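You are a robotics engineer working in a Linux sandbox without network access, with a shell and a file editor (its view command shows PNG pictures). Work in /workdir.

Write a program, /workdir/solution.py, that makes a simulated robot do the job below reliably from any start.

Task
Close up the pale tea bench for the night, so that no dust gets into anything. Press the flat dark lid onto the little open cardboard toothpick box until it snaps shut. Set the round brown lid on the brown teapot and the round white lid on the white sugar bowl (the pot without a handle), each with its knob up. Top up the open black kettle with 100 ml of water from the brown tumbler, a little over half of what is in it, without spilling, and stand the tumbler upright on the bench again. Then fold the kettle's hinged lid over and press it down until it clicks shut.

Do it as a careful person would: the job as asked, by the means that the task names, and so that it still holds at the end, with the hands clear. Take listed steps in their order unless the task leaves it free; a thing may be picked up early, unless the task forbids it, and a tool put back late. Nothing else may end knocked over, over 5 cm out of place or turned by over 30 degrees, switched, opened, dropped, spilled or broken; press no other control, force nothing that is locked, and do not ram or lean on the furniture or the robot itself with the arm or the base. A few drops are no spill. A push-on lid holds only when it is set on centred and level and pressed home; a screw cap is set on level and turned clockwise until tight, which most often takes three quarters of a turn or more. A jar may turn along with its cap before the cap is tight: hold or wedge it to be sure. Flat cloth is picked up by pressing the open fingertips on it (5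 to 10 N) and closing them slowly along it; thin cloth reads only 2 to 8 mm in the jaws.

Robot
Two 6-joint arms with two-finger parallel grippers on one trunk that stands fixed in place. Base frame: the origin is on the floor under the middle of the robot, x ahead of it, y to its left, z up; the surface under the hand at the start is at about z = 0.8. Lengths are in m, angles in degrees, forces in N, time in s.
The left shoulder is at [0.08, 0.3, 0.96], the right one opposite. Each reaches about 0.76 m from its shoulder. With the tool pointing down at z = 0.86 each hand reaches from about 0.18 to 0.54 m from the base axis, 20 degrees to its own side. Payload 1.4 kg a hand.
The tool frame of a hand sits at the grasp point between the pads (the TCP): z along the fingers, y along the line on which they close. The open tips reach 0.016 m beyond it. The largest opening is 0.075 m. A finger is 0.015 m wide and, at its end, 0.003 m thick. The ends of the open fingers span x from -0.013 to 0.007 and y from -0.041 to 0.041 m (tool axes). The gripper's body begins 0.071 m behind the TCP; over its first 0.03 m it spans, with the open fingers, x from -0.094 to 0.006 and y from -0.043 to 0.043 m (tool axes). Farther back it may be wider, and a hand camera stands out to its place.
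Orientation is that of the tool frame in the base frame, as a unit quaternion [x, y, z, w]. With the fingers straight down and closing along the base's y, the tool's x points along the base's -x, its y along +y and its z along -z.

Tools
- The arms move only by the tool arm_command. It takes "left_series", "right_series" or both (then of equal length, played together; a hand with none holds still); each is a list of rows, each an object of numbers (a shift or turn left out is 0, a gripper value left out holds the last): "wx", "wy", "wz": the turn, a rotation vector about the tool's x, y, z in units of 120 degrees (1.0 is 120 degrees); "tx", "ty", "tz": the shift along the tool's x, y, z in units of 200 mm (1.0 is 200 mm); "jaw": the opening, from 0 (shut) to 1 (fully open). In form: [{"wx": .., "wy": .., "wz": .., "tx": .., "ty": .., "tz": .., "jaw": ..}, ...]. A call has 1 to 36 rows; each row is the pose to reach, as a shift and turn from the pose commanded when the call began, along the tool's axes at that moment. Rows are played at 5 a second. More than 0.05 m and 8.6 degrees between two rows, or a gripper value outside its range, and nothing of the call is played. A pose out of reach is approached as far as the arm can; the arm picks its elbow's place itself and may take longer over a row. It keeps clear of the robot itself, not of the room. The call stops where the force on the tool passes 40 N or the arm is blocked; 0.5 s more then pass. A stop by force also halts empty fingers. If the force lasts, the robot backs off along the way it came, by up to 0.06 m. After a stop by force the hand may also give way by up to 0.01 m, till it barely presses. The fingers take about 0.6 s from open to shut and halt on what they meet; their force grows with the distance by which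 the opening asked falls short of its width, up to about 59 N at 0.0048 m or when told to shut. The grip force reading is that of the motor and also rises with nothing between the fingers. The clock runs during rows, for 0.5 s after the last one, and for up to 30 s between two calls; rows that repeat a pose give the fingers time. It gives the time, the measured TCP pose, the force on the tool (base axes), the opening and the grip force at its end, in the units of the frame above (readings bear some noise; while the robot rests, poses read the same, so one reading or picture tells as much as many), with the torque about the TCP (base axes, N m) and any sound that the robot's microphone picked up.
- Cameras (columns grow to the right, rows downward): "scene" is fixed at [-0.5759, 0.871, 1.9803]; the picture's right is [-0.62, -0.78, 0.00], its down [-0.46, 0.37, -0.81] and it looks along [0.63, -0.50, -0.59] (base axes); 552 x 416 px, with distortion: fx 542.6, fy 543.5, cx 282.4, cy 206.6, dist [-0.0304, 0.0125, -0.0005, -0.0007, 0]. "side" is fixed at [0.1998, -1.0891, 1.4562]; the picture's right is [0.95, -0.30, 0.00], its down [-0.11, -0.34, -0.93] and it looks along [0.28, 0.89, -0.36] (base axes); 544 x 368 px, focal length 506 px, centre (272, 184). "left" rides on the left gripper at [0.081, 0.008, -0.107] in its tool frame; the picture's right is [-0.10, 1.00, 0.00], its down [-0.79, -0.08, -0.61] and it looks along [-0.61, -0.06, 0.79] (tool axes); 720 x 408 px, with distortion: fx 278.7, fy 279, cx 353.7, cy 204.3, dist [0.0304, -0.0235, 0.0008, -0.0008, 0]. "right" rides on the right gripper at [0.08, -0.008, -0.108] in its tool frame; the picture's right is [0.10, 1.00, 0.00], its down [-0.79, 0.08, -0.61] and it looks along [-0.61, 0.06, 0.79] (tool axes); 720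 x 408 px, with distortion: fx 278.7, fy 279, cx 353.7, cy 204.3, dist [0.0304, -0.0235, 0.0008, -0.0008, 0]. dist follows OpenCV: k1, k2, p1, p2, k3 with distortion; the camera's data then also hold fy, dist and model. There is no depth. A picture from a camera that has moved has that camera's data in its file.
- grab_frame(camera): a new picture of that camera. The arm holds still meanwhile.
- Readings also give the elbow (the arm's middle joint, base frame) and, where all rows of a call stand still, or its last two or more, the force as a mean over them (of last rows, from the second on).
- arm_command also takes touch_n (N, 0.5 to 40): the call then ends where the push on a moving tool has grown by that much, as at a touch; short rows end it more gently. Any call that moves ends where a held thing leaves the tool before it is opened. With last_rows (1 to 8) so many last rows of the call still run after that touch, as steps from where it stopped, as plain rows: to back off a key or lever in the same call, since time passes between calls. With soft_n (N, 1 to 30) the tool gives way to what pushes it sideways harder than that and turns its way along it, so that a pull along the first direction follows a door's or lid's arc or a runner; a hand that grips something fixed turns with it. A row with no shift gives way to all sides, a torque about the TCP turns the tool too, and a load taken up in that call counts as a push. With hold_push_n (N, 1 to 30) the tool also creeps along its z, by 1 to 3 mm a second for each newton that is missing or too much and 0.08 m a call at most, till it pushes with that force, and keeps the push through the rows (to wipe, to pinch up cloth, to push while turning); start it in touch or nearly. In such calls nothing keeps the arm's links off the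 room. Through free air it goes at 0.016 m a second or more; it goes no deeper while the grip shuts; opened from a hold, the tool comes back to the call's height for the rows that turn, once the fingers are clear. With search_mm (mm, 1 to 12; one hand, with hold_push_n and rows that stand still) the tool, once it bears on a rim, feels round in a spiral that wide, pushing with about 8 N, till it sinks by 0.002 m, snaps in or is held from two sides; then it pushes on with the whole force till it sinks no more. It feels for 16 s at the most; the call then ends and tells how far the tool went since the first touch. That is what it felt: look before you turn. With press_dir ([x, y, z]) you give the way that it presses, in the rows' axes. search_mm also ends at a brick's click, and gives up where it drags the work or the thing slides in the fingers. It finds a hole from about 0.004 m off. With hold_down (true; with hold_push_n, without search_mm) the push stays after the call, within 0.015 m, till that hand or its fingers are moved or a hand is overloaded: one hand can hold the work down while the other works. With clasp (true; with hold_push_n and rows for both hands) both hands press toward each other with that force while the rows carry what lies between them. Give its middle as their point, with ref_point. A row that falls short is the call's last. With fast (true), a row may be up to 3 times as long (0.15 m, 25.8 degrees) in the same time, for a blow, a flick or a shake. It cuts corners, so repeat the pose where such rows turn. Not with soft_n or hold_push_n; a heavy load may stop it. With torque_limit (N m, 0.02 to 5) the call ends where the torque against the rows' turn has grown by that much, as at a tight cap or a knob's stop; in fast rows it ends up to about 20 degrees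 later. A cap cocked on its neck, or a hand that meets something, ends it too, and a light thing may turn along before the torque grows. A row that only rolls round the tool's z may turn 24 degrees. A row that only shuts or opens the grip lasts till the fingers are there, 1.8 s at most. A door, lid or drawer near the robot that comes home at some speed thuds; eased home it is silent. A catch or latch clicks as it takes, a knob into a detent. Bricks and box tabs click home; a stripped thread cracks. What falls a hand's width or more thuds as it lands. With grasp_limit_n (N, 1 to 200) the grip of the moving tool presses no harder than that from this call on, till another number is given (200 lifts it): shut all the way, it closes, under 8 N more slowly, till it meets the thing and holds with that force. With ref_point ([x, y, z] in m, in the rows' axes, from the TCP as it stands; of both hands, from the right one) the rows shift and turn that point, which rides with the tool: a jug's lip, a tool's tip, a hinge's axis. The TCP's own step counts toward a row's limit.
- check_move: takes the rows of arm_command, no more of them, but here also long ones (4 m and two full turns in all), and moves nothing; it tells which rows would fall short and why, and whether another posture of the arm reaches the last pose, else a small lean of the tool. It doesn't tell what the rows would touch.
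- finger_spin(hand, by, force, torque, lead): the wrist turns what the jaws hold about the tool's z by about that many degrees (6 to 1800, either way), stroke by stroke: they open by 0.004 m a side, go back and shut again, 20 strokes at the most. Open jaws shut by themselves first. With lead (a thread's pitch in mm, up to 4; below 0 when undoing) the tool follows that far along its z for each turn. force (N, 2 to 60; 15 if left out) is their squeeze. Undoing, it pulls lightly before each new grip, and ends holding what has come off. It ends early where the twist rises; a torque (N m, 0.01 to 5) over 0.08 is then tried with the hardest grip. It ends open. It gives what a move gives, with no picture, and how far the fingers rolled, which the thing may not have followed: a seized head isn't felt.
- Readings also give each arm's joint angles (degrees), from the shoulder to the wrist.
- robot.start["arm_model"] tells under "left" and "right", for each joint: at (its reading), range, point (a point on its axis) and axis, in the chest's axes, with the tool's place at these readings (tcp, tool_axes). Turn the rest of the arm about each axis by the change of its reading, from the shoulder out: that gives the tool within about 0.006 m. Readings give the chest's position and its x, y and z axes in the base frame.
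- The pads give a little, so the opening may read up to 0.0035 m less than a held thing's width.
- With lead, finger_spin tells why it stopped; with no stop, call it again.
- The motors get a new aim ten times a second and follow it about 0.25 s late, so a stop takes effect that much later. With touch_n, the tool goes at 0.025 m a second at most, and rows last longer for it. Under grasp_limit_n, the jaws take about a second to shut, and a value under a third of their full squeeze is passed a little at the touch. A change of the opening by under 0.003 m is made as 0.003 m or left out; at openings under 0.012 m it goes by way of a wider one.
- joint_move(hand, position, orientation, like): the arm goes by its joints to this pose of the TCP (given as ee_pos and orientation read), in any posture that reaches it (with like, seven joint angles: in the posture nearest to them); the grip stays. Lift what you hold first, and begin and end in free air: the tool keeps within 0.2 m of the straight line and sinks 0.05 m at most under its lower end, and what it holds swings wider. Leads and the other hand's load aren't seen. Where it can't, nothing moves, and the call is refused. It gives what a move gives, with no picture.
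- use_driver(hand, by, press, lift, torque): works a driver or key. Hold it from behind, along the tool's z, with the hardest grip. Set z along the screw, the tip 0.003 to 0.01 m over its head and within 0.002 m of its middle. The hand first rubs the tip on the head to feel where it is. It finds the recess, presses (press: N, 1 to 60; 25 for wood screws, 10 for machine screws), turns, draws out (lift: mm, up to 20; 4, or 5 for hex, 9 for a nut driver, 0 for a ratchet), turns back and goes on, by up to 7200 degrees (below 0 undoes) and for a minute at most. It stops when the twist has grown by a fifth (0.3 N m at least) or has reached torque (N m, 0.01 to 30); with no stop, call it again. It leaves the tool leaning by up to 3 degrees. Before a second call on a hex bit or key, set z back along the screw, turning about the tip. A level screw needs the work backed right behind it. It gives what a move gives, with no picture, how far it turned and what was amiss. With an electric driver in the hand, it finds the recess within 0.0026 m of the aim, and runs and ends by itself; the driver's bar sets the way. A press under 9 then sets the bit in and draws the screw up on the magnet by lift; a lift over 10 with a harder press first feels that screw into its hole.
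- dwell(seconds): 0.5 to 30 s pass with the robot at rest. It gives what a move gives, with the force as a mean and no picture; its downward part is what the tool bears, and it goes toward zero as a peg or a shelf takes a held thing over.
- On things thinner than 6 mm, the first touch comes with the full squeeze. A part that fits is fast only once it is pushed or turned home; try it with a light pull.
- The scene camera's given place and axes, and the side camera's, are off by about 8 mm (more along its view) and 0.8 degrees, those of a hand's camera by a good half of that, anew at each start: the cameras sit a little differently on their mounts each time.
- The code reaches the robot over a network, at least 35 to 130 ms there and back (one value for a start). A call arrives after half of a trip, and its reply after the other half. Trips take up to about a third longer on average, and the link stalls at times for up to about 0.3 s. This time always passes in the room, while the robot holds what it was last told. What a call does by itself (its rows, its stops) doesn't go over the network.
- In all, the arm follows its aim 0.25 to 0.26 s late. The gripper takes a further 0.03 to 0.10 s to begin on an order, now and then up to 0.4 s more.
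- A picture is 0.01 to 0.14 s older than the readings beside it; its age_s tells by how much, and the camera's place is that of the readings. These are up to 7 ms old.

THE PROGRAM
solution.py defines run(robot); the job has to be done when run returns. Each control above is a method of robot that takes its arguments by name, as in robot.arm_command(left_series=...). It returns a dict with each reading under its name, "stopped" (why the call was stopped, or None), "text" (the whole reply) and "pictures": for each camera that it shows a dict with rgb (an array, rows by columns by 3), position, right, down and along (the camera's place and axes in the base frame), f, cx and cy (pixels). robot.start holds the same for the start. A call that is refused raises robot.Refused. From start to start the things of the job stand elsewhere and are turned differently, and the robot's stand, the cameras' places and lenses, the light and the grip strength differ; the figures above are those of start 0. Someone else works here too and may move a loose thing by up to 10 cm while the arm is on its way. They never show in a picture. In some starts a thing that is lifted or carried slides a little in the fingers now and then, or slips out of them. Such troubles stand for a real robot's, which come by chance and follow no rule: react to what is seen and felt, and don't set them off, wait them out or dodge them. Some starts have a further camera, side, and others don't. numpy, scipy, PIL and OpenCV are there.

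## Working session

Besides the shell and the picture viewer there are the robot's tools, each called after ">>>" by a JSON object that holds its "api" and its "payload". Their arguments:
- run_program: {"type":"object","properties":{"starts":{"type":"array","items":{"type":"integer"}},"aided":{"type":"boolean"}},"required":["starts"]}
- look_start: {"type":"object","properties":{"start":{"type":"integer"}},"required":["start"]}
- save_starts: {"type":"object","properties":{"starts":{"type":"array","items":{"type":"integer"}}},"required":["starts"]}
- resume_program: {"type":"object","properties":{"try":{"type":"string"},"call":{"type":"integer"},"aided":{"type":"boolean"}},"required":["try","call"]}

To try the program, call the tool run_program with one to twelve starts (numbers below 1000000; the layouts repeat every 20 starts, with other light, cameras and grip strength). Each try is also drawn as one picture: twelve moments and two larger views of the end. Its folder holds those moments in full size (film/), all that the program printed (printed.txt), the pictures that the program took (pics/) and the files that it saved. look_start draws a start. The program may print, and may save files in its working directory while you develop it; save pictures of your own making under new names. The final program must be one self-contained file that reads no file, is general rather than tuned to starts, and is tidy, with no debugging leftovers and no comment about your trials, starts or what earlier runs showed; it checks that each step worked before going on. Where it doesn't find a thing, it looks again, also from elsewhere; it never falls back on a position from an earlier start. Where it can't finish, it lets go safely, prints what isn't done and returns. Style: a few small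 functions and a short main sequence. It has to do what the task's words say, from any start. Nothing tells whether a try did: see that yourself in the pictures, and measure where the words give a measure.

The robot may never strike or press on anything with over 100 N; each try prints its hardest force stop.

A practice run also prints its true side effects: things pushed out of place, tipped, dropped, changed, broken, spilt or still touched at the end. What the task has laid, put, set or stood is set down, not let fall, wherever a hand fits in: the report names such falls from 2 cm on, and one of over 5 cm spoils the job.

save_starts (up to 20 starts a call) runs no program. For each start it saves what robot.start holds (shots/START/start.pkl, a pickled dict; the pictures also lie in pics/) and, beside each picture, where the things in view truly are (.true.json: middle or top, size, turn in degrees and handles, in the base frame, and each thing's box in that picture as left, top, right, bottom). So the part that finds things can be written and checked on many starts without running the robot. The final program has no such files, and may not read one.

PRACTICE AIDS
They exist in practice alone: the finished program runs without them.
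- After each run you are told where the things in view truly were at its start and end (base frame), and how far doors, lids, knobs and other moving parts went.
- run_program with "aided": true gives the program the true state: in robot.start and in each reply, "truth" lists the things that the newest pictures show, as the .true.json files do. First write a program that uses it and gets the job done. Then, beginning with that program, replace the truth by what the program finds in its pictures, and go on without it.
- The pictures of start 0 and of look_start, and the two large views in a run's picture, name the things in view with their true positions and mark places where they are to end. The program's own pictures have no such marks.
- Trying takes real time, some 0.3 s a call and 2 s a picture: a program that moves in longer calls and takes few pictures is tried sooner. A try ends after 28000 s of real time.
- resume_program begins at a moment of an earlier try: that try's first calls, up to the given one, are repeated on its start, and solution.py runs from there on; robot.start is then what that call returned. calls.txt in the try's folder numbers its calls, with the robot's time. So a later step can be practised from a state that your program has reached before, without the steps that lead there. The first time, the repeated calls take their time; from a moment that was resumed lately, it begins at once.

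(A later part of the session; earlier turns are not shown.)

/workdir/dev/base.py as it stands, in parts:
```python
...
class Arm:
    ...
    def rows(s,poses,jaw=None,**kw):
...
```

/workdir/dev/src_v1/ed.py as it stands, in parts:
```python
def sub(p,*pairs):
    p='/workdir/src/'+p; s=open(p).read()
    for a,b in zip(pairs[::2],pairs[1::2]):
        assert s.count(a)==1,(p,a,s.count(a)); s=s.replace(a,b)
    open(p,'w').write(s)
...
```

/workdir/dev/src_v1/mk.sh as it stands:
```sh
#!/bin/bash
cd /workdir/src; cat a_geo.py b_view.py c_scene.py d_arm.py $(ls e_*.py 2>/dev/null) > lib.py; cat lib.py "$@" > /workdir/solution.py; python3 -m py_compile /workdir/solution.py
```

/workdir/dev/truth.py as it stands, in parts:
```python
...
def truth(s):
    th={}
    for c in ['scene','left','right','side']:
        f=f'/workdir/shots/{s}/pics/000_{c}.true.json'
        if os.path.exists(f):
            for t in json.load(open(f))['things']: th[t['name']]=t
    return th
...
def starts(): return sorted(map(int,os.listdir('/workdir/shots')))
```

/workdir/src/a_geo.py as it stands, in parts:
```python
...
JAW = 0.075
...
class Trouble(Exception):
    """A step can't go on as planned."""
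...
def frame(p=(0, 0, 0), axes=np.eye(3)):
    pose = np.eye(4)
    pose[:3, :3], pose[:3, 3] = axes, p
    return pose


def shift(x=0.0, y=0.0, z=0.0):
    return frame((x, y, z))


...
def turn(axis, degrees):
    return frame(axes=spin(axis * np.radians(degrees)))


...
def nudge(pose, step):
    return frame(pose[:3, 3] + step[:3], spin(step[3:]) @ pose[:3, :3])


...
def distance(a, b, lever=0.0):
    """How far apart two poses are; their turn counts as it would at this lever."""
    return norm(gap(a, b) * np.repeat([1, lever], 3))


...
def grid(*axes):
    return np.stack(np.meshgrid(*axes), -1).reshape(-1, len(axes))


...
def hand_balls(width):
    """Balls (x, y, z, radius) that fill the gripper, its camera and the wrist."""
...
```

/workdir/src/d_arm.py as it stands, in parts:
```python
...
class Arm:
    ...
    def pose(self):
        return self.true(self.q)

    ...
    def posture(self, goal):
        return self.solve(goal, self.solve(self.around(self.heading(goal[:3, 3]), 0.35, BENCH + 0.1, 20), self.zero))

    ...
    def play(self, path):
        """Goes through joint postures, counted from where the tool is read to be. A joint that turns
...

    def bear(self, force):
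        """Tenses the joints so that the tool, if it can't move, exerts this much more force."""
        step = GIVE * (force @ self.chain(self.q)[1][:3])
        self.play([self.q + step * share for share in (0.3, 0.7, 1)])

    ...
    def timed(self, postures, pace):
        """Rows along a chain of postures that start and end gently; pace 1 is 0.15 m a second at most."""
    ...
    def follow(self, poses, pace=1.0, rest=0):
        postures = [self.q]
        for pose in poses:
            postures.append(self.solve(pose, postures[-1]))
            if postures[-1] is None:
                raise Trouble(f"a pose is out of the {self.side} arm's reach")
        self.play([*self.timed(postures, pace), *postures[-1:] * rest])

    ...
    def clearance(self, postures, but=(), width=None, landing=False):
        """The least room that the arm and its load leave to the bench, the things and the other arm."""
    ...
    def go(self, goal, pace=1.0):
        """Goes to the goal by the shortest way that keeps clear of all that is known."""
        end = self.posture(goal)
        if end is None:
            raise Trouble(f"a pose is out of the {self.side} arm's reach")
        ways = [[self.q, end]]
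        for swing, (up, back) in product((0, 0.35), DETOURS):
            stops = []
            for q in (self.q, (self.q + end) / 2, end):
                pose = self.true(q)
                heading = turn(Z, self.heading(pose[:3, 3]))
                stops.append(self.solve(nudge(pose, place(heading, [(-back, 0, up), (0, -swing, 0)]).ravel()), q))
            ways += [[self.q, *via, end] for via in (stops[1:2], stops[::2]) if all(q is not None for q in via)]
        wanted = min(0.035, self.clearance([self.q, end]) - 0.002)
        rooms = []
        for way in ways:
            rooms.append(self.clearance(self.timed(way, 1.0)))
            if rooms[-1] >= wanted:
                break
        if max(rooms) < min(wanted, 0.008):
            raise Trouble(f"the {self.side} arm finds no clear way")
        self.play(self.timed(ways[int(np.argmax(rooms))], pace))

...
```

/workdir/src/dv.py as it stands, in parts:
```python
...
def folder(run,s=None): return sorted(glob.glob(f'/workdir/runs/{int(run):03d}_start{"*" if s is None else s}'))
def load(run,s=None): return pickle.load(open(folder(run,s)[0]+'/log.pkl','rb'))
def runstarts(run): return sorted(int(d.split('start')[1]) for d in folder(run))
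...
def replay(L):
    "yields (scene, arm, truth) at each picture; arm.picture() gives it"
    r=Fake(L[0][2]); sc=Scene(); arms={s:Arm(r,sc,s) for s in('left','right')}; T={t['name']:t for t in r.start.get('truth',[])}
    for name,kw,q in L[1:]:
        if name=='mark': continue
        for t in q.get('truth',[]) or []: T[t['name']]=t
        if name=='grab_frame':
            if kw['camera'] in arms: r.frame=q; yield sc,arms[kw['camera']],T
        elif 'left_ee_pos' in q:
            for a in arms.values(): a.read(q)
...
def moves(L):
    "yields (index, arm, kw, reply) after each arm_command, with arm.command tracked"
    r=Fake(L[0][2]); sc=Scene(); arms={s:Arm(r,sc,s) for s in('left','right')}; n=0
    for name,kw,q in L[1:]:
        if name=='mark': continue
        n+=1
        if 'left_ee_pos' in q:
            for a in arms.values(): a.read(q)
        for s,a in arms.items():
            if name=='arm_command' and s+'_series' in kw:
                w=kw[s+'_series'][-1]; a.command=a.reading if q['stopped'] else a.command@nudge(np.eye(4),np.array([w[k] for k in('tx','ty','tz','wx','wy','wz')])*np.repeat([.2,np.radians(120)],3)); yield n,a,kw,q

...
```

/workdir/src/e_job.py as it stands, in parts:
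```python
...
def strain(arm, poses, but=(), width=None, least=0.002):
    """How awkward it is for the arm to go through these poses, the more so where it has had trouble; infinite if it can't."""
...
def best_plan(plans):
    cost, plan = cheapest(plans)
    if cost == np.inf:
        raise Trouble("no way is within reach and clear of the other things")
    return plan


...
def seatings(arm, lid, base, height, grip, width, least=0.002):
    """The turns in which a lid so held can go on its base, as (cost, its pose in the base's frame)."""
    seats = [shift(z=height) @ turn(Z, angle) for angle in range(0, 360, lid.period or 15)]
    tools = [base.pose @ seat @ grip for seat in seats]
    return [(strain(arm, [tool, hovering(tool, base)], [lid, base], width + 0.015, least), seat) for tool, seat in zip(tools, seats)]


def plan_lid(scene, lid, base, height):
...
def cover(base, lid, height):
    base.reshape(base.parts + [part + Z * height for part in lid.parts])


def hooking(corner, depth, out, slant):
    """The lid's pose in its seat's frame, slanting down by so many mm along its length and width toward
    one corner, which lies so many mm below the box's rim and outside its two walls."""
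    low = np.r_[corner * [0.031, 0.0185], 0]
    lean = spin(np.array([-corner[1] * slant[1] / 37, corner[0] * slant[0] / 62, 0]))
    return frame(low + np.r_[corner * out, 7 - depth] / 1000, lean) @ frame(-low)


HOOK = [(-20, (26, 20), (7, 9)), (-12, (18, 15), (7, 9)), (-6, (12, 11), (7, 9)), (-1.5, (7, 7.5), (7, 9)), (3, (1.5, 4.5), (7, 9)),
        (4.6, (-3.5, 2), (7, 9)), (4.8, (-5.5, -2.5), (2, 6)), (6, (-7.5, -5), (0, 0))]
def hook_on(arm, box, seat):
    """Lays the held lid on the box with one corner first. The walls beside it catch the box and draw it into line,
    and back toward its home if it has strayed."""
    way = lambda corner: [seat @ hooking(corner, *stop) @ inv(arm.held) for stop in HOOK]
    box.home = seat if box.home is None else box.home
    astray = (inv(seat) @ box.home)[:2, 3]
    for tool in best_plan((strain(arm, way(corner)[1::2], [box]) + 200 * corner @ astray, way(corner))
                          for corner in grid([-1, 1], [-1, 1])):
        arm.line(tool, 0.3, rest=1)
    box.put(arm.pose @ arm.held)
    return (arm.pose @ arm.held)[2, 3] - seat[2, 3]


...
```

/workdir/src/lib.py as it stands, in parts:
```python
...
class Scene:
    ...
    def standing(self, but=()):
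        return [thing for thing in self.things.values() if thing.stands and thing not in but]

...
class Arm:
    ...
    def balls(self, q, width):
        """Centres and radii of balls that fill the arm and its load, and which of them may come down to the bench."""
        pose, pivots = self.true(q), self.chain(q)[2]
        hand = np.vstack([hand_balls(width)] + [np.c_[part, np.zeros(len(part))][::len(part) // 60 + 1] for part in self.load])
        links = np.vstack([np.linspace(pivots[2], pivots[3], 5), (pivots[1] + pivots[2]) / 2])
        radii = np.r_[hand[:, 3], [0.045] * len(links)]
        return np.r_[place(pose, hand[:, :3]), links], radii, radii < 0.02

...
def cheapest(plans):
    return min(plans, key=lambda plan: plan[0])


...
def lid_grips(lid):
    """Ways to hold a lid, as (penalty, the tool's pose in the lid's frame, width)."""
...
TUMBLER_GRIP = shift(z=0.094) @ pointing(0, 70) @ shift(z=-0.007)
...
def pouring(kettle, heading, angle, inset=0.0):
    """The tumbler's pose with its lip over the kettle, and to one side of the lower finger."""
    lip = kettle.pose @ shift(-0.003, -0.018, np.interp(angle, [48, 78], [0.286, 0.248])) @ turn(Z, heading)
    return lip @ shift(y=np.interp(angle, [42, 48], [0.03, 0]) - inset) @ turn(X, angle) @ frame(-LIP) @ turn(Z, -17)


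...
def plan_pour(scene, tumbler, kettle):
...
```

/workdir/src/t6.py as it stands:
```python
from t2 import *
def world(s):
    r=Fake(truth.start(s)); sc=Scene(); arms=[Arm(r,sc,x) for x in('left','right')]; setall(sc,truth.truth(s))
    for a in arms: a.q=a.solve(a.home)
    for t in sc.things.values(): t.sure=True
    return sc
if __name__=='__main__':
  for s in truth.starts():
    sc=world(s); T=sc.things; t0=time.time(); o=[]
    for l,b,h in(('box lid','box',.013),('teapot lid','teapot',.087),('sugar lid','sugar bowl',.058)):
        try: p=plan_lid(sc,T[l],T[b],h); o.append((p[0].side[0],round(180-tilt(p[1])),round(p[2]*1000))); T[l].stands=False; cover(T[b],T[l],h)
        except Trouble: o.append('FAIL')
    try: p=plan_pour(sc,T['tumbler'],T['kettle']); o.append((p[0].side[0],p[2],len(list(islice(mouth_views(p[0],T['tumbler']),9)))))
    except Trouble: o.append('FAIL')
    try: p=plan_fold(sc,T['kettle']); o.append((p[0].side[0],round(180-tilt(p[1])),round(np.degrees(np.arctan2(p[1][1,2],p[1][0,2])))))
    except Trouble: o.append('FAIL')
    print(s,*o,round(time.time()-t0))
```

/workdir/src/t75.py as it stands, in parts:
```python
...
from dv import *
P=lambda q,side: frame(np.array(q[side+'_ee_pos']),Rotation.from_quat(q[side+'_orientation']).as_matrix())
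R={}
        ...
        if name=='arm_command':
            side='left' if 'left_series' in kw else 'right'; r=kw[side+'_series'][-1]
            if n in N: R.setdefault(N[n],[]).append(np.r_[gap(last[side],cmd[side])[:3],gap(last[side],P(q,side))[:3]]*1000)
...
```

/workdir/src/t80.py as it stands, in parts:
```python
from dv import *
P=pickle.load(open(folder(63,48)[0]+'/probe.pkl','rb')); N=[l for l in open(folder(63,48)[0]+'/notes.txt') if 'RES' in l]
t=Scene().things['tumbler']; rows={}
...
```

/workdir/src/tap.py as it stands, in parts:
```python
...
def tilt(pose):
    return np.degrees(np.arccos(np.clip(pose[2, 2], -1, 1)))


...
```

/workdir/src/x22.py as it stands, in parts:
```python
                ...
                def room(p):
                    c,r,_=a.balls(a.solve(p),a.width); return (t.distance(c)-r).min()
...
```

```bash
cd /workdir/src; export OMP_NUM_THREADS=1; cat > t81.py <<'EOF'
"largest shortfalls of calls"
from dv import *
P=lambda q,side: frame(np.array(q[side+'_ee_pos']),Rotation.from_quat(q[side+'_orientation']).as_matrix())
R=[]
for run in sys.argv[1:]:
  for s in runstarts(run):
    L=load(run,s); st=L[0][2]; n=0; last={x:P(st,x) for x in('left','right')}; cmd=dict(last)
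    N=[(int(l.split()[0]),l.split()[3]) for l in open(folder(run,s)[0]+'/notes.txt') if len(l.split())>3]
    for name,kw,q in L[1:]:
        if name=='mark': continue
        n+=1
        if name=='arm_command':
            side='left' if 'left_series' in kw else 'right'; rows=kw[side+'_series']
            mv=lambda r: np.array([r[k] for k in("tx","ty","tz","wx","wy","wz")])*np.repeat([0.2,np.radians(120)],3)
            m=nudge(np.eye(4),mv(rows[-1])); cmd[side]=cmd[side]@m
            relax=len(rows)==4 and np.allclose(mv(rows[0])*4,mv(rows[3]),atol=1e-5)
            bear=len(rows)==3 and norm(mv(rows[0])[:3])>.25*norm(mv(rows[2])[:3]) and norm(mv(rows[1])[:3])<.76*norm(mv(rows[2])[:3]) and len(rows)==3
            if q['stopped']: cmd[side]=P(q,side)
            nxt=next((b for a,b in N if a>=n),'end')
            if not relax: R.append((distance(last[side]@m,P(q,side))*1000,distance(cmd[side],P(q,side))*1000,run,s,n,len(rows),nxt,'bear?'*bear))
        if 'left_ee_pos' in q: last={x:P(q,x) for x in last}
print(len(R),np.percentile([r[0] for r in R],[50,90,99]))
for r in sorted(R,reverse=True)[:45]: print('%.0f lead %.0f'%r[:2],*r[2:],end=' | ')
print(); print()
for r in sorted([r for r in R if r[6] not in('press',)],key=lambda r:-r[1])[:60]: print('%.0f lead %.0f'%r[:2],*r[2:],end=' | ')
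EOF
timeout 550 python3 t81.py 61 62; timeout 500 python3 t6.py
```

```text
0 ('l', 28, 62) ('r', 40, 15) ('r', 46, 18) ('l', 50, 9) ('l', 80, 90) 24
2 ('l', 15, 62) ('r', 30, 15) ('r', 51, 18) ('l', 50, 9) ('l', 80, 90) 23
3 ('l', 28, 62) ('r', 46, 15) ('r', 46, 18) ('l', 70, 9) ('l', 95, 90) 24
4 ('l', 28, 62) ('r', 30, 15) ('l', 30, 18) ('l', 50, 9) ('l', 70, 90) 23
5 ('l', 15, 37) ('r', 30, 15) ('r', 40, 18) ('l', 50, 9) ('l', 80, 90) 24
6 ('l', 15, 37) ('r', 40, 15) ('r', 55, 18) ('l', 65, 9) ('l', 80, 90) 25
7 ('l', 15, 62) ('r', 30, 15) ('r', 30, 18) ('l', 50, 9) ('r', 80, 105) 25
8 ('l', 15, 37) ('r', 0, 15) ('r', 40, 18) ('l', 50, 9) ('r', 80, 105) 22
9 ('l', 15, 62) ('r', 40, 15) ('r', 40, 18) ('l', 50, 9) ('r', 80, 105) 21
10 ('l', 28, 37) ('r', 40, 15) ('r', 40, 18) ('l', 70, 9) ('l', 95, 90) 22
11 ('l', 15, 62) ('r', 46, 15) ('r', 30, 18) ('l', 50, 9) ('r', 80, 90) 20
12 ('l', 15, 37) ('r', 15, 15) ('r', 30, 18) ('l', 50, 9) ('l', 70, 75) 21
13 ('l', 15, 37) ('r', 46, 15) ('r', 40, 18) ('l', 50, 9) ('l', 70, 90) 23
14 ('l', 28, 62) ('r', 30, 15) ('l', 30, 18) ('l', 50, 9) ('r', 80, 90) 20
15 ('l', 15, 62) ('r', 40, 15) ('r', 40, 18) ('l', 50, 9) ('l', 80, 90) 20
16 ('l', 28, 62) ('r', 30, 15) ('r', 30, 18) ('l', 50, 9) ('l', 80, 90) 22
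17 ('l', 15, 37) ('r', 40, 15) ('r', 46, 18) ('l', 65, 9) ('l', 80, 90) 25
18 ('l', 28, 62) ('r', 40, 15) ('l', 40, 18) ('l', 50, 9) ('l', 70, 90) 20
19 ('l', 15, 37) ('r', 30, 15) ('l', 40, 18) ('l', 50, 9) ('l', 70, 90) 22Traceback (most recent call last):
  File "/workdir/src/t81.py", line 20, in <module>
    if not relax: R.append((distance(last[side]@m,P(q,side))*1000,distance(cmd[side],P(q,side))*1000,run,s,n,len(rows),nxt,'bear?'*bear))
                                                                                                                           ~~~~~~~^~~~~
TypeError: can't multiply sequence by non-int of type 'numpy.bool'
```

```bash
cd /workdir/src; export OMP_NUM_THREADS=1; sed -i "s/'bear?'\*bear/'bear?'*int(bear)/" t81.py; timeout 550 python3 t81.py 61 62
```

```text
2428 [ 4.3 10.7 24.6]
45 lead 44 61 46 168 3 check_rim  | 45 lead 44 61 50 171 3 check_rim  | 43 lead 44 62 57 172 3 check_rim bear? | 40 lead 34 61 47 163 3 check_rim  | 39 lead 38 61 49 181 3 check_rim  | 36 lead 37 62 53 171 3 check_rim  | 36 lead 8 61 40 147 4 confirm  | 36 lead 33 61 48 193 3 check_rim  | 35 lead 7 61 40 122 4 confirm  | 35 lead 36 62 55 164 3 check_rim  | 35 lead 6 61 40 84 4 confirm  | 35 lead 35 62 54 187 3 check_rim  | 34 lead 33 62 56 193 3 check_rim  | 34 lead 34 61 51 174 3 check_rim  | 33 lead 44 61 47 228 3 press bear? | 32 lead 32 62 52 167 3 check_rim  | 31 lead 32 62 48 189 3 check_rim  | 31 lead 31 61 40 491 3 check_rim  | 29 lead 32 61 44 209 3 check_rim  | 28 lead 26 62 52 301 3 press  | 28 lead 28 62 52 234 3 check_rim  | 27 lead 7 61 40 171 4 confirm  | 26 lead 28 62 40 337 3 check_rim  | 26 lead 38 62 40 131 5 hook_on  | 25 lead 85 62 40 133 6 hook_on  | 23 lead 60 62 40 132 7 hook_on  | 23 lead 19 61 40 511 16 pour  | 22 lead 19 62 56 213 16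 pour  | 21 lead 18 61 44 230 16 pour  | 21 lead 19 61 46 188 16 pour  | 20 lead 12 61 50 194 14 check_hold  | 20 lead 24 62 57 176 16 check_rim  | 20 lead 24 61 50 63 3 press  | 19 lead 10 62 56 149 2 confirm  | 19 lead 4 62 40 71 5 hook_on  | 19 lead 9 61 46 218 36 measure_water  | 18 lead 46 62 55 172 3 check_rim  | 18 lead 21 62 55 186 16 pour  | 18 lead 3 62 57 132 5 lower  | 18 lead 25 61 50 175 16 check_rim  | 18 lead 23 62 40 70 4 hook_on  | 18 lead 6 62 53 236 8 close_on  | 18 lead 6 61 49 240 8 close_on  | 18 lead 10 62 55 89 2 lower  | 18 lead 9 62 57 223 18 measure_water  | 

18 lead 102 62 40 134 6 hook_on  | 25 lead 85 62 40 133 6 hook_on  | 23 lead 60 62 40 132 7 hook_on  | 6 lead 49 61 50 179 3 check_rim  | 3 lead 48 62 55 173 3 check_rim  | 1 lead 47 61 50 180 6 check_rim  | 4 lead 47 61 46 178 5 check_rim  | 3 lead 47 61 49 191 5 check_rim  | 6 lead 46 62 57 182 5 check_rim  | 5 lead 46 62 55 176 5 check_rim  | 18 lead 46 62 55 172 3 check_rim  | 4 lead 46 62 53 181 5 check_rim  | 17 lead 46 61 49 189 5 check_rim  | 16 lead 45 61 46 176 6 check_rim  | 45 lead 44 61 50 171 3 check_rim  | 43 lead 44 62 57 172 3 check_rim bear? | 45 lead 44 61 46 168 3 check_rim  | 17 lead 43 62 53 179 6 check_rim  | 4 lead 43 62 55 174 6 check_rim  | 3 lead 43 61 49 193 2 check_rim  | 3 lead 43 62 57 184 3 check_rim bear? | 14 lead 43 61 50 178 3 check_rim  | 5 lead 42 61 40 501 5 check_rim  | 4 lead 42 62 56 203 5 check_rim  | 6 lead 42 61 50 182 5 check_rim  | 3 lead 42 62 54 199 6 check_rim  | 4 lead 42 61 51 184 5 check_rim  | 14 lead 42 62 57 180 5 check_rim  | 5 lead 42 61 46 180 2 check_rim  | 14 lead 42 61 40 83 10 hook_on  | 14 lead 41 61 51 182 5 check_rim  | 4 lead 41 62 55 178 2 check_rim  | 13 lead 41 62 54 197 5 check_rim  | 3 lead 41 61 47 173 6 check_rim  |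 5 lead 41 61 44 220 5 check_rim  | 14 lead 41 61 47 171 6 check_rim  | 5 lead 41 62 53 183 2 check_rim  | 3 lead 41 61 50 172 3 check_rim  | 4 lead 40 61 46 169 3 check_rim  | 3 lead 40 61 49 195 2 pour  | 14 lead 40 61 40 499 5 check_rim  | 3 lead 40 61 50 184 2 check_rim  | 8 lead 40 62 56 201 6 check_rim  | 1 lead 39 61 49 196 1 pour  | 3 lead 39 62 54 201 2 check_rim  | 4 lead 39 62 57 173 3 check_rim  | 4 lead 39 62 57 186 2 pour  | 4 lead 39 62 48 199 5 check_rim  | 3 lead 38 62 55 180 2 pour  | 4 lead 38 61 46 182 2 pour  | 4 lead 38 61 48 203 5 check_rim  | 3 lead 38 62 56 205 2 check_rim  | 1 lead 38 62 55 181 1 pour  | 3 lead 38 62 40 347 5 check_rim  | 39 lead 38 61 49 181 3 check_rim  | 14 lead 38 61 44 218 5 check_rim  | 26 lead 38 62 40 131 5 hook_on  | 4 lead 38 62 52 177 5 check_rim  | 1 lead 38 61 49 197 1 pour  | 2 lead 38 61 44 222 3 check_rim bear? | 
```

```bash
cd /workdir/src; export OMP_NUM_THREADS=1; sed -i "s/if r\[6\] not in('press',)\]/if r[6] not in('press','check_rim','pour') and not r[8]]/; s/'bear?'\*int(bear)))/'bear?'*int(bear),.063<q[side+'_grip_width']<.069))/; s/^for r in sorted(R,reverse.*//; s/\*r\[2:\],end/*r[2:7],end/" t81.py; timeout 550 python3 t81.py 61 62 47 58
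```

```text
Traceback (most recent call last):
  File "/workdir/src/t81.py", line 8, in <module>
    N=[(int(l.split()[0]),l.split()[3]) for l in open(folder(run,s)[0]+'/notes.txt') if len(l.split())>3]
        ~~~^^^^^^^^^^^^^^
ValueError: invalid literal for int() with base 10: '[[-10.3'
```

```bash
cd /workdir/src; export OMP_NUM_THREADS=1; timeout 550 python3 t81.py 61 62 47 43
```

```text
5104 [ 4.3 10.7 22.7]


18 lead 102 62 40 134 6 hook_on | 25 lead 85 62 40 133 6 hook_on | 23 lead 60 62 40 132 7 hook_on | 14 lead 42 61 40 83 10 hook_on | 26 lead 38 62 40 131 5 hook_on | 12 lead 32 61 40 146 10 hook_on | 12 lead 32 61 40 121 10 hook_on | 6 lead 28 61 40 82 7 hook_on | 12 lead 26 47 43 102 1 lower | 19 lead 25 47 40 65 4 hook_on | 18 lead 23 62 40 70 4 hook_on | 13 lead 22 61 40 170 8 hook_on | 9 lead 22 61 40 81 3 hook_on | 8 lead 21 61 40 189 1 lower | 1 lead 21 61 40 52 3 close_on | 2 lead 21 61 40 120 7 hook_on | 17 lead 20 61 46 129 2 lower | 10 lead 20 43 32 135 1 lower | 4 lead 20 61 40 145 7 hook_on | 3 lead 20 61 40 51 3 close_on | 1 lead 19 61 46 131 2 lower | 2 lead 19 61 46 130 2 lower | 22 lead 19 47 40 188 3 lower | 13 lead 19 61 40 119 3 hook_on | 11 lead 19 61 40 187 2 lower | 7 lead 19 47 40 203 3 confirm | 3 lead 19 61 40 53 3 close_on | 8 lead 19 47 44 502 1 lower | 6 lead 19 61 44 141 1 lower | 17 lead 19 47 40 166 2 lower | 15 lead 19 61 40 454 3 lower | 6 lead 18 47 42 143 2 lower | 12 lead 18 62 54 141 3 confirm | 14 lead 18 61 40 448 3 confirm | 4 lead 18 47 40 143 2 lower | 6 lead 18 43 36 395 1 lower | 8 lead 17 43 35 155 1 lower | 1 lead 17 62 57 127 3 confirm | 5 lead 17 61 40 197 1 lower | 3 lead 17 61 46 132 1 lower | 5 lead 17 62 40 150 1 lower | 17 lead 17 62 57 126 3 confirm | 5 lead 17 61 40 50 3 close_on | 13 lead 17 43 31 110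 9 hook_on | 8 lead 17 61 46 99 1 lower | 10 lead 17 47 40 194 1 lower | 3 lead 16 47 40 204 3 confirm | 6 lead 16 62 48 151 2 lower | 8 lead 16 43 31 445 1 lower | 12 lead 16 43 34 166 3 confirm | 5 lead 16 47 40 157 3 confirm | 5 lead 16 62 40 192 1 lower | 2 lead 16 61 40 456 2 lower | 2 lead 16 47 40 212 2 lower | 9 lead 16 47 40 151 1 lower | 7 lead 16 61 49 101 1 lower | 8 lead 16 61 40 144 3 hook_on | 5 lead 16 47 39 110 1 lower | 3 lead 16 47 40 167 2 lower | 3 lead 16 61 40 455 2 lower | 
```

```bash
cd /workdir/src; export OMP_NUM_THREADS=1; cat >> t81.py <<'EOF'
print(); print('arc',np.sort([r[1] for r in R if r[6]=='press' and r[5]>6]))
EOF
timeout 550 python3 t81.py 61 62 47 | tail -3
```

```text
18 lead 102 62 40 134 6 hook_on | 25 lead 85 62 40 133 6 hook_on | 23 lead 60 62 40 132 7 hook_on | 14 lead 42 61 40 83 10 hook_on | 26 lead 38 62 40 131 5 hook_on | 12 lead 32 61 40 146 10 hook_on | 12 lead 32 61 40 121 10 hook_on | 6 lead 28 61 40 82 7 hook_on | 12 lead 26 47 43 102 1 lower | 19 lead 25 47 40 65 4 hook_on | 18 lead 23 62 40 70 4 hook_on | 13 lead 22 61 40 170 8 hook_on | 9 lead 22 61 40 81 3 hook_on | 8 lead 21 61 40 189 1 lower | 1 lead 21 61 40 52 3 close_on | 2 lead 21 61 40 120 7 hook_on | 17 lead 20 61 46 129 2 lower | 4 lead 20 61 40 145 7 hook_on | 3 lead 20 61 40 51 3 close_on | 1 lead 19 61 46 131 2 lower | 2 lead 19 61 46 130 2 lower | 22 lead 19 47 40 188 3 lower | 13 lead 19 61 40 119 3 hook_on | 11 lead 19 61 40 187 2 lower | 7 lead 19 47 40 203 3 confirm | 3 lead 19 61 40 53 3 close_on | 8 lead 19 47 44 502 1 lower | 6 lead 19 61 44 141 1 lower | 17 lead 19 47 40 166 2 lower | 15 lead 19 61 40 454 3 lower | 6 lead 18 47 42 143 2 lower | 12 lead 18 62 54 141 3 confirm | 14 lead 18 61 40 448 3 confirm | 4 lead 18 47 40 143 2 lower |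 1 lead 17 62 57 127 3 confirm | 5 lead 17 61 40 197 1 lower | 3 lead 17 61 46 132 1 lower | 5 lead 17 62 40 150 1 lower | 17 lead 17 62 57 126 3 confirm | 5 lead 17 61 40 50 3 close_on | 8 lead 17 61 46 99 1 lower | 10 lead 17 47 40 194 1 lower | 3 lead 16 47 40 204 3 confirm | 6 lead 16 62 48 151 2 lower | 5 lead 16 47 40 157 3 confirm | 5 lead 16 62 40 192 1 lower | 2 lead 16 61 40 456 2 lower | 2 lead 16 47 40 212 2 lower | 9 lead 16 47 40 151 1 lower | 7 lead 16 61 49 101 1 lower | 8 lead 16 61 40 144 3 hook_on | 5 lead 16 47 39 110 1 lower | 3 lead 16 47 40 167 2 lower | 3 lead 16 61 40 455 2 lower | 5 lead 16 61 47 135 1 lower | 11 lead 16 47 45 138 1 lower | 6 lead 16 61 50 100 1 lower | 4 lead 16 62 53 122 3 confirm | 5 lead 16 61 49 139 3 confirm | 5 lead 15 61 51 146 1 lower | 
arc [ 2.4  2.6  2.7  2.9  3.1  3.2  3.5  3.7  3.8  3.9  4.1  4.5  4.6  4.7  5.1  5.1  5.2  5.3  5.4  5.5  5.5  5.6  5.7  5.7  5.7  6.1  6.1  6.3  6.4  6.5  6.5  6.7  6.8  7.   7.3  7.3  7.4  7.5  7.8
  8.   8.   8.4  8.5  8.5  8.7  9.5 10.5 10.7]
```

```bash
cd /workdir/src; cat > /tmp/p.py <<'EOF'
from ed import *
sub('e_job.py','strain(arm, way(corner)[1::2], [box]) + 200 * corner @ astray','strain(arm, way(corner), [box], least=0.006) + 100 * corner @ astray')
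sub('d_arm.py','''    def bear(self, force):''','''    def move(self, path):
        """Plays a path. A hand that stays far behind its command, though it bears no weight, has met something."""
        self.play(path)
        if distance(self.command, self.reading) > 0.03 and not (self.thing and self.thing.name == "tumbler"):
            self.relax()
            raise Trouble(f"the {self.side} hand has met something")

    def bear(self, force):''',
'self.play([*self.timed(postures, pace)','self.move([*self.timed(postures, pace)','self.play(self.timed(ways[','self.move(self.timed(ways[')
EOF
PYTHONPATH=. python3 /tmp/p.py; ./mk.sh tap.py; cat > t82.py <<'EOF'
"least clearance of the chosen plans on true layouts"
from t6 import *
for s in truth.starts():
    sc=world(s); T=sc.things; o=[]
    for l,b,h in(('box lid','box',.013),('teapot lid','teapot',.087),('sugar lid','sugar bowl',.058)):
        a,grip,w=plan_lid(sc,T[l],T[b],h); room=lambda poses,but,w: a.clearance([a.posture(p) for p in poses],but,w,True)*1000
        seat=T[b].pose@best_plan(seatings(a,T[l],T[b],h,grip,w)); x='%s %.0f %.0f'%(l[:3],room([T[l].pose@grip],[T[l]],min(JAW,w+.024)),room([seat@grip],[T[l],T[b]],w+.02))
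        if b=='box':
            a.width=w; ways=[[seat@hooking(c,*stop)@grip for stop in HOOK] for c in grid([-1,1],[-1,1])]
            x+=' hook '+','.join('%.0f'%room(way,[T[l],T[b]],w) for way in sorted(ways,key=lambda way:strain(a,way,[T[l],T[b]],least=.006)) if all(a.posture(p) is not None for p in way)); a.width=JAW
        o.append(x); T[l].stands=False; cover(T[b],T[l],h)
    a,tool,hd=plan_pour(sc,T['tumbler'],T['kettle']); o.append('tum %.0f pour %.0f'%(room([tool],[T['tumbler']],JAW),room([pouring(T['kettle'],hd,an,i)@TUMBLER_GRIP for an,i in((42,0),(55,0),(74,.019))],[T['tumbler']],.065)))
    print(s,*o,sep=' | ',flush=True)
EOF
OMP_NUM_THREADS=1 timeout 570 python3 t82.py
```

```text
0 | box 25 21 hook 31,21,-10,-1 | tea 42 92 | sug 30 13 | tum 12 pour 25
2 | box 21 39 hook 34,37,43,3 | tea 22 98 | sug 18 28 | tum 32 pour 25
3 | box 35 46 hook 42,42 | tea 27 109 | sug 30 34 | tum 28 pour 12
4 | box 27 3 hook 9,-5,-48,0 | tea 22 103 | sug 66 24 | tum 22 pour 25
5 | box 43 38 hook 38,32,35,-1 | tea 48 111 | sug 40 45 | tum 32 pour 25
6 | box 34 51 hook 48,51,40 | tea 42 75 | sug 8 37 | tum 32 pour 18
7 | box 31 44 hook 38,30,44,45 | tea 37 120 | sug 50 28 | tum 32 pour 25
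8 | box 26 19 hook 20,21,4,-26 | tea 24 70 | sug 39 55 | tum 32 pour 25
9 | box 24 39 hook 41,42,39,20 | tea 41 93 | sug 45 20 | tum 27 pour 25
10 | box 34 26 hook 23,21,2 | tea 42 95 | sug 45 40 | tum 28 pour 12
11 | box 31 21 hook 30,20,22 | tea 19 114 | sug 41 32 | tum 25 pour 25
12 | box 38 41 hook 38,28,44,44 | tea 60 79 | sug 45 35 | tum 31 pour 25
13 | box 33 46 hook 53,28,48,49 | tea 27 114 | sug 45 45 | tum 32 pour 25
14 | box 35 22 hook 18,17,-16,-19 | tea 28 111 | sug 48 36 | tum 25 pour 25
15 | box 25 49 hook 40,41,59,47 | tea 30 93 | sug 45 16 | tum 32 pour 25
16 | box 32 20 hook 25,21,-15,-3 | tea 54 82 | sug 69 29 | tum 12 pour 25
17 | box 34 73 hook 69,68,52 | tea 36 104 | sug 30 45 | tum 32 pour 18
18 | box 26 20 hook 21,19,-18,-6 | tea 42 87 | sug 24 54 | tum 12 pour 25
19 | box 26 18 hook 27,18,17 | tea 56 69 | sug 42 31 | tum 32 pour 25
```

```bash
cd /workdir/src; cat > t83.py <<'EOF'
from t6 import *
for s in map(int,sys.argv[1:]):
    sc=world(s); T=sc.things; lid,box=T['box lid'],T['box']; print('layout',s)
    for a in sc.arms:
        room=lambda poses,but,w: a.clearance([a.posture(p) for p in poses],but,w,True)*1000
        for penalty,grip,w in lid_grips(lid):
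            cost,g=cheapest((strain(a,[lid.pose@g,lid.pose@g@shift(z=-.06)],[lid],min(JAW,w+.024)),g) for g in[grip,turn(Z,180)@grip])
            if cost==np.inf: continue
            c2,seat=cheapest(seatings(a,lid,box,.013,g,w))
            if c2<np.inf: print(' ',a.side,'lean %.0f w %.0f pen %.1f pick %.1f seat %.1f sum %.1f'%(180-tilt(g),w*1000,penalty,cost,c2,penalty+cost+c2),'room %.0f %.0f'%(room([lid.pose@g],[lid],min(JAW,w+.024)),room([box.pose@seat@g],[lid,box],w+.015)))
    a=sc.arms[0]; g=lid_grips(lid)[4][1]; seat=box.pose@best_plan(seatings(a,lid,box,.013,g,.062)); c,r,_=a.balls(a.posture(seat@g),.075)
    d={t.name:(t.distance(c)-r) for t in sc.standing([box,lid])}; k=min(d,key=lambda k:d[k].min()); print(k,(hand_balls(.075)[d[k].argmin()]*1000),c[d[k].argmin()]*1000)
EOF
OMP_NUM_THREADS=1 timeout 570 python3 t83.py 4 14 8
```

```text
layout 4
  left lean 40 w 37 pen 4.7 pick 8.7 seat 5.6 sum 19.0 room 5 6
  left lean 28 w 62 pen 3.2 pick 2.8 seat 5.7 sum 11.7 room 27 4
  left lean 40 w 62 pen 5.2 pick 10.6 seat 0.5 sum 16.3 room 25 24
kettle [-76.   42.5 -62.   17. ] [501.1 234.8 921.9]
layout 14
  left lean 15 w 37 pen 1.3 pick 1.7 seat 9.8 sum 12.8 room 15 2
  left lean 28 w 37 pen 2.7 pick 1.3 seat 6.3 sum 10.3 room 17 4
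  left lean 28 w 62 pen 3.2 pick 0.2 seat 0.1 sum 3.6 room 35 22
  left lean 40 w 62 pen 5.2 pick 3.3 seat 0.1 sum 8.5 room 25 30
  right lean 28 w 62 pen 3.2 pick 0.4 seat 16.4 sum 20.0 room 36 22
  right lean 40 w 62 pen 5.2 pick 0.6 seat 0.8 sum 6.6 room 25 30
kettle [-44.  -39.5 -40.   15. ] [445.3  25.3 887.4]
layout 8
  left lean 15 w 37 pen 1.3 pick 1.0 seat 1.2 sum 3.5 room 26 19
  left lean 28 w 37 pen 2.7 pick 1.6 seat 1.1 sum 5.4 room 34 20
  left lean 40 w 37 pen 4.7 pick 7.0 seat 1.3 sum 13.0 room 5 29
  left lean 15 w 62 pen 1.8 pick 1.5 seat 1.3 sum 4.7 room 21 15
  left lean 28 w 62 pen 3.2 pick 6.7 seat 1.0 sum 10.8 room 31 20
  left lean 40 w 62 pen 5.2 pick 14.9 seat 5.1 sum 25.3 room 25 29
  right lean 40 w 37 pen 4.7 pick 4.6 seat 0.0 sum 9.4 room 6 29
kettle [-44.   39.5 -40.   15. ] [399.7 158.6 887.4]
```

```bash
cd /workdir; wc -l src/*.py; ls runs | tail -20
```

```text
    30 src/_restore.py
   157 src/a_geo.py
   165 src/b_view.py
   181 src/c_scene.py
   256 src/d_arm.py
    58 src/dv.py
   353 src/e_job.py
   240 src/e_pour.py
     7 src/ed.py
  1352 src/lib.py
    11 src/mkr.py
    40 src/mkx.py
    30 src/mv.py
     8 src/rel.py
    13 src/t0.py
     8 src/t1.py
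     7 src/t10.py
     8 src/t11.py
    13 src/t12.py
    16 src/t13.py
    12 src/t14.py
    14 src/t15.py
    26 src/t16.py
    22 src/t17.py
    16 src/t18.py
     9 src/t19.py
    22 src/t2.py
     9 src/t20.py
    23 src/t21.py
    17 src/t22.py
    23 src/t23.py
    43 src/t24.py
    18 src/t25.py
    14 src/t26.py
    14 src/t27.py
    22 src/t28.py
    27 src/t29.py
    19 src/t3.py
    50 src/t30.py
    16 src/t31.py
     6 src/t32.py
    12 src/t33.py
    20 src/t34.py
    16 src/t35.py
    22 src/t36.py
    20 src/t37.py
    17 src/t38.py
    12 src/t39.py
    28 src/t4.py
    14 src/t40.py
    16 src/t41.py
    14 src/t42.py
    10 src/t43.py
    20 src/t44.py
     8 src/t45.py
    25 src/t46.py
    20 src/t47.py
    17 src/t48.py
    19 src/t49.py
    27 src/t5.py
    19 src/t50.py
    16 src/t51.py
    14 src/t52.py
     6 src/t53.py
     4 src/t54.py
    16 src/t55.py
    20 src/t56.py
    21 src/t57.py
    19 src/t58.py
     8 src/t59.py
    17 src/t6.py
    11 src/t60.py
    34 src/t61.py
    18 src/t62.py
    11 src/t63.py
    13 src/t64.py
    12 src/t65.py
    12 src/t66.py
     8 src/t67.py
    15 src/t68.py
    19 src/t69.py
    17 src/t7.py
    13 src/t70.py
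    15 src/t71.py
    11 src/t72.py
    13 src/t73.py
    17 src/t74.py
    19 src/t75.py
    14 src/t76.py
    15 src/t77.py
    10 src/t78.py
    11 src/t79.py
    12 src/t8.py
     8 src/t80.py
    26 src/t81.py
    13 src/t82.py
    12 src/t83.py
    16 src/t9.py
    56 src/tap.py
    12 src/tr.py
    11 src/x1.py
    18 src/x10.py
    19 src/x11.py
    10 src/x12.py
    16 src/x13.py
     5 src/x14.py
    16 src/x15.py
    19 src/x16.py
    35 src/x17.py
    29 src/x18.py
    34 src/x19.py
    23 src/x2.py
    25 src/x20.py
    11 src/x21.py
    28 src/x22.py
    30 src/x3.py
    30 src/x4.py
    40 src/x5.py
    17 src/x6.py
    31 src/x7.py
    21 src/x8.py
    20 src/x9.py
  4823 total
058_start7
059_start24
060_start7
061_start40
061_start44
061_start46
061_start47
061_start48
061_start49
061_start50
061_start51
062_start40
062_start48
062_start52
062_start53
062_start54
062_start55
062_start56
062_start57
063_start48
```

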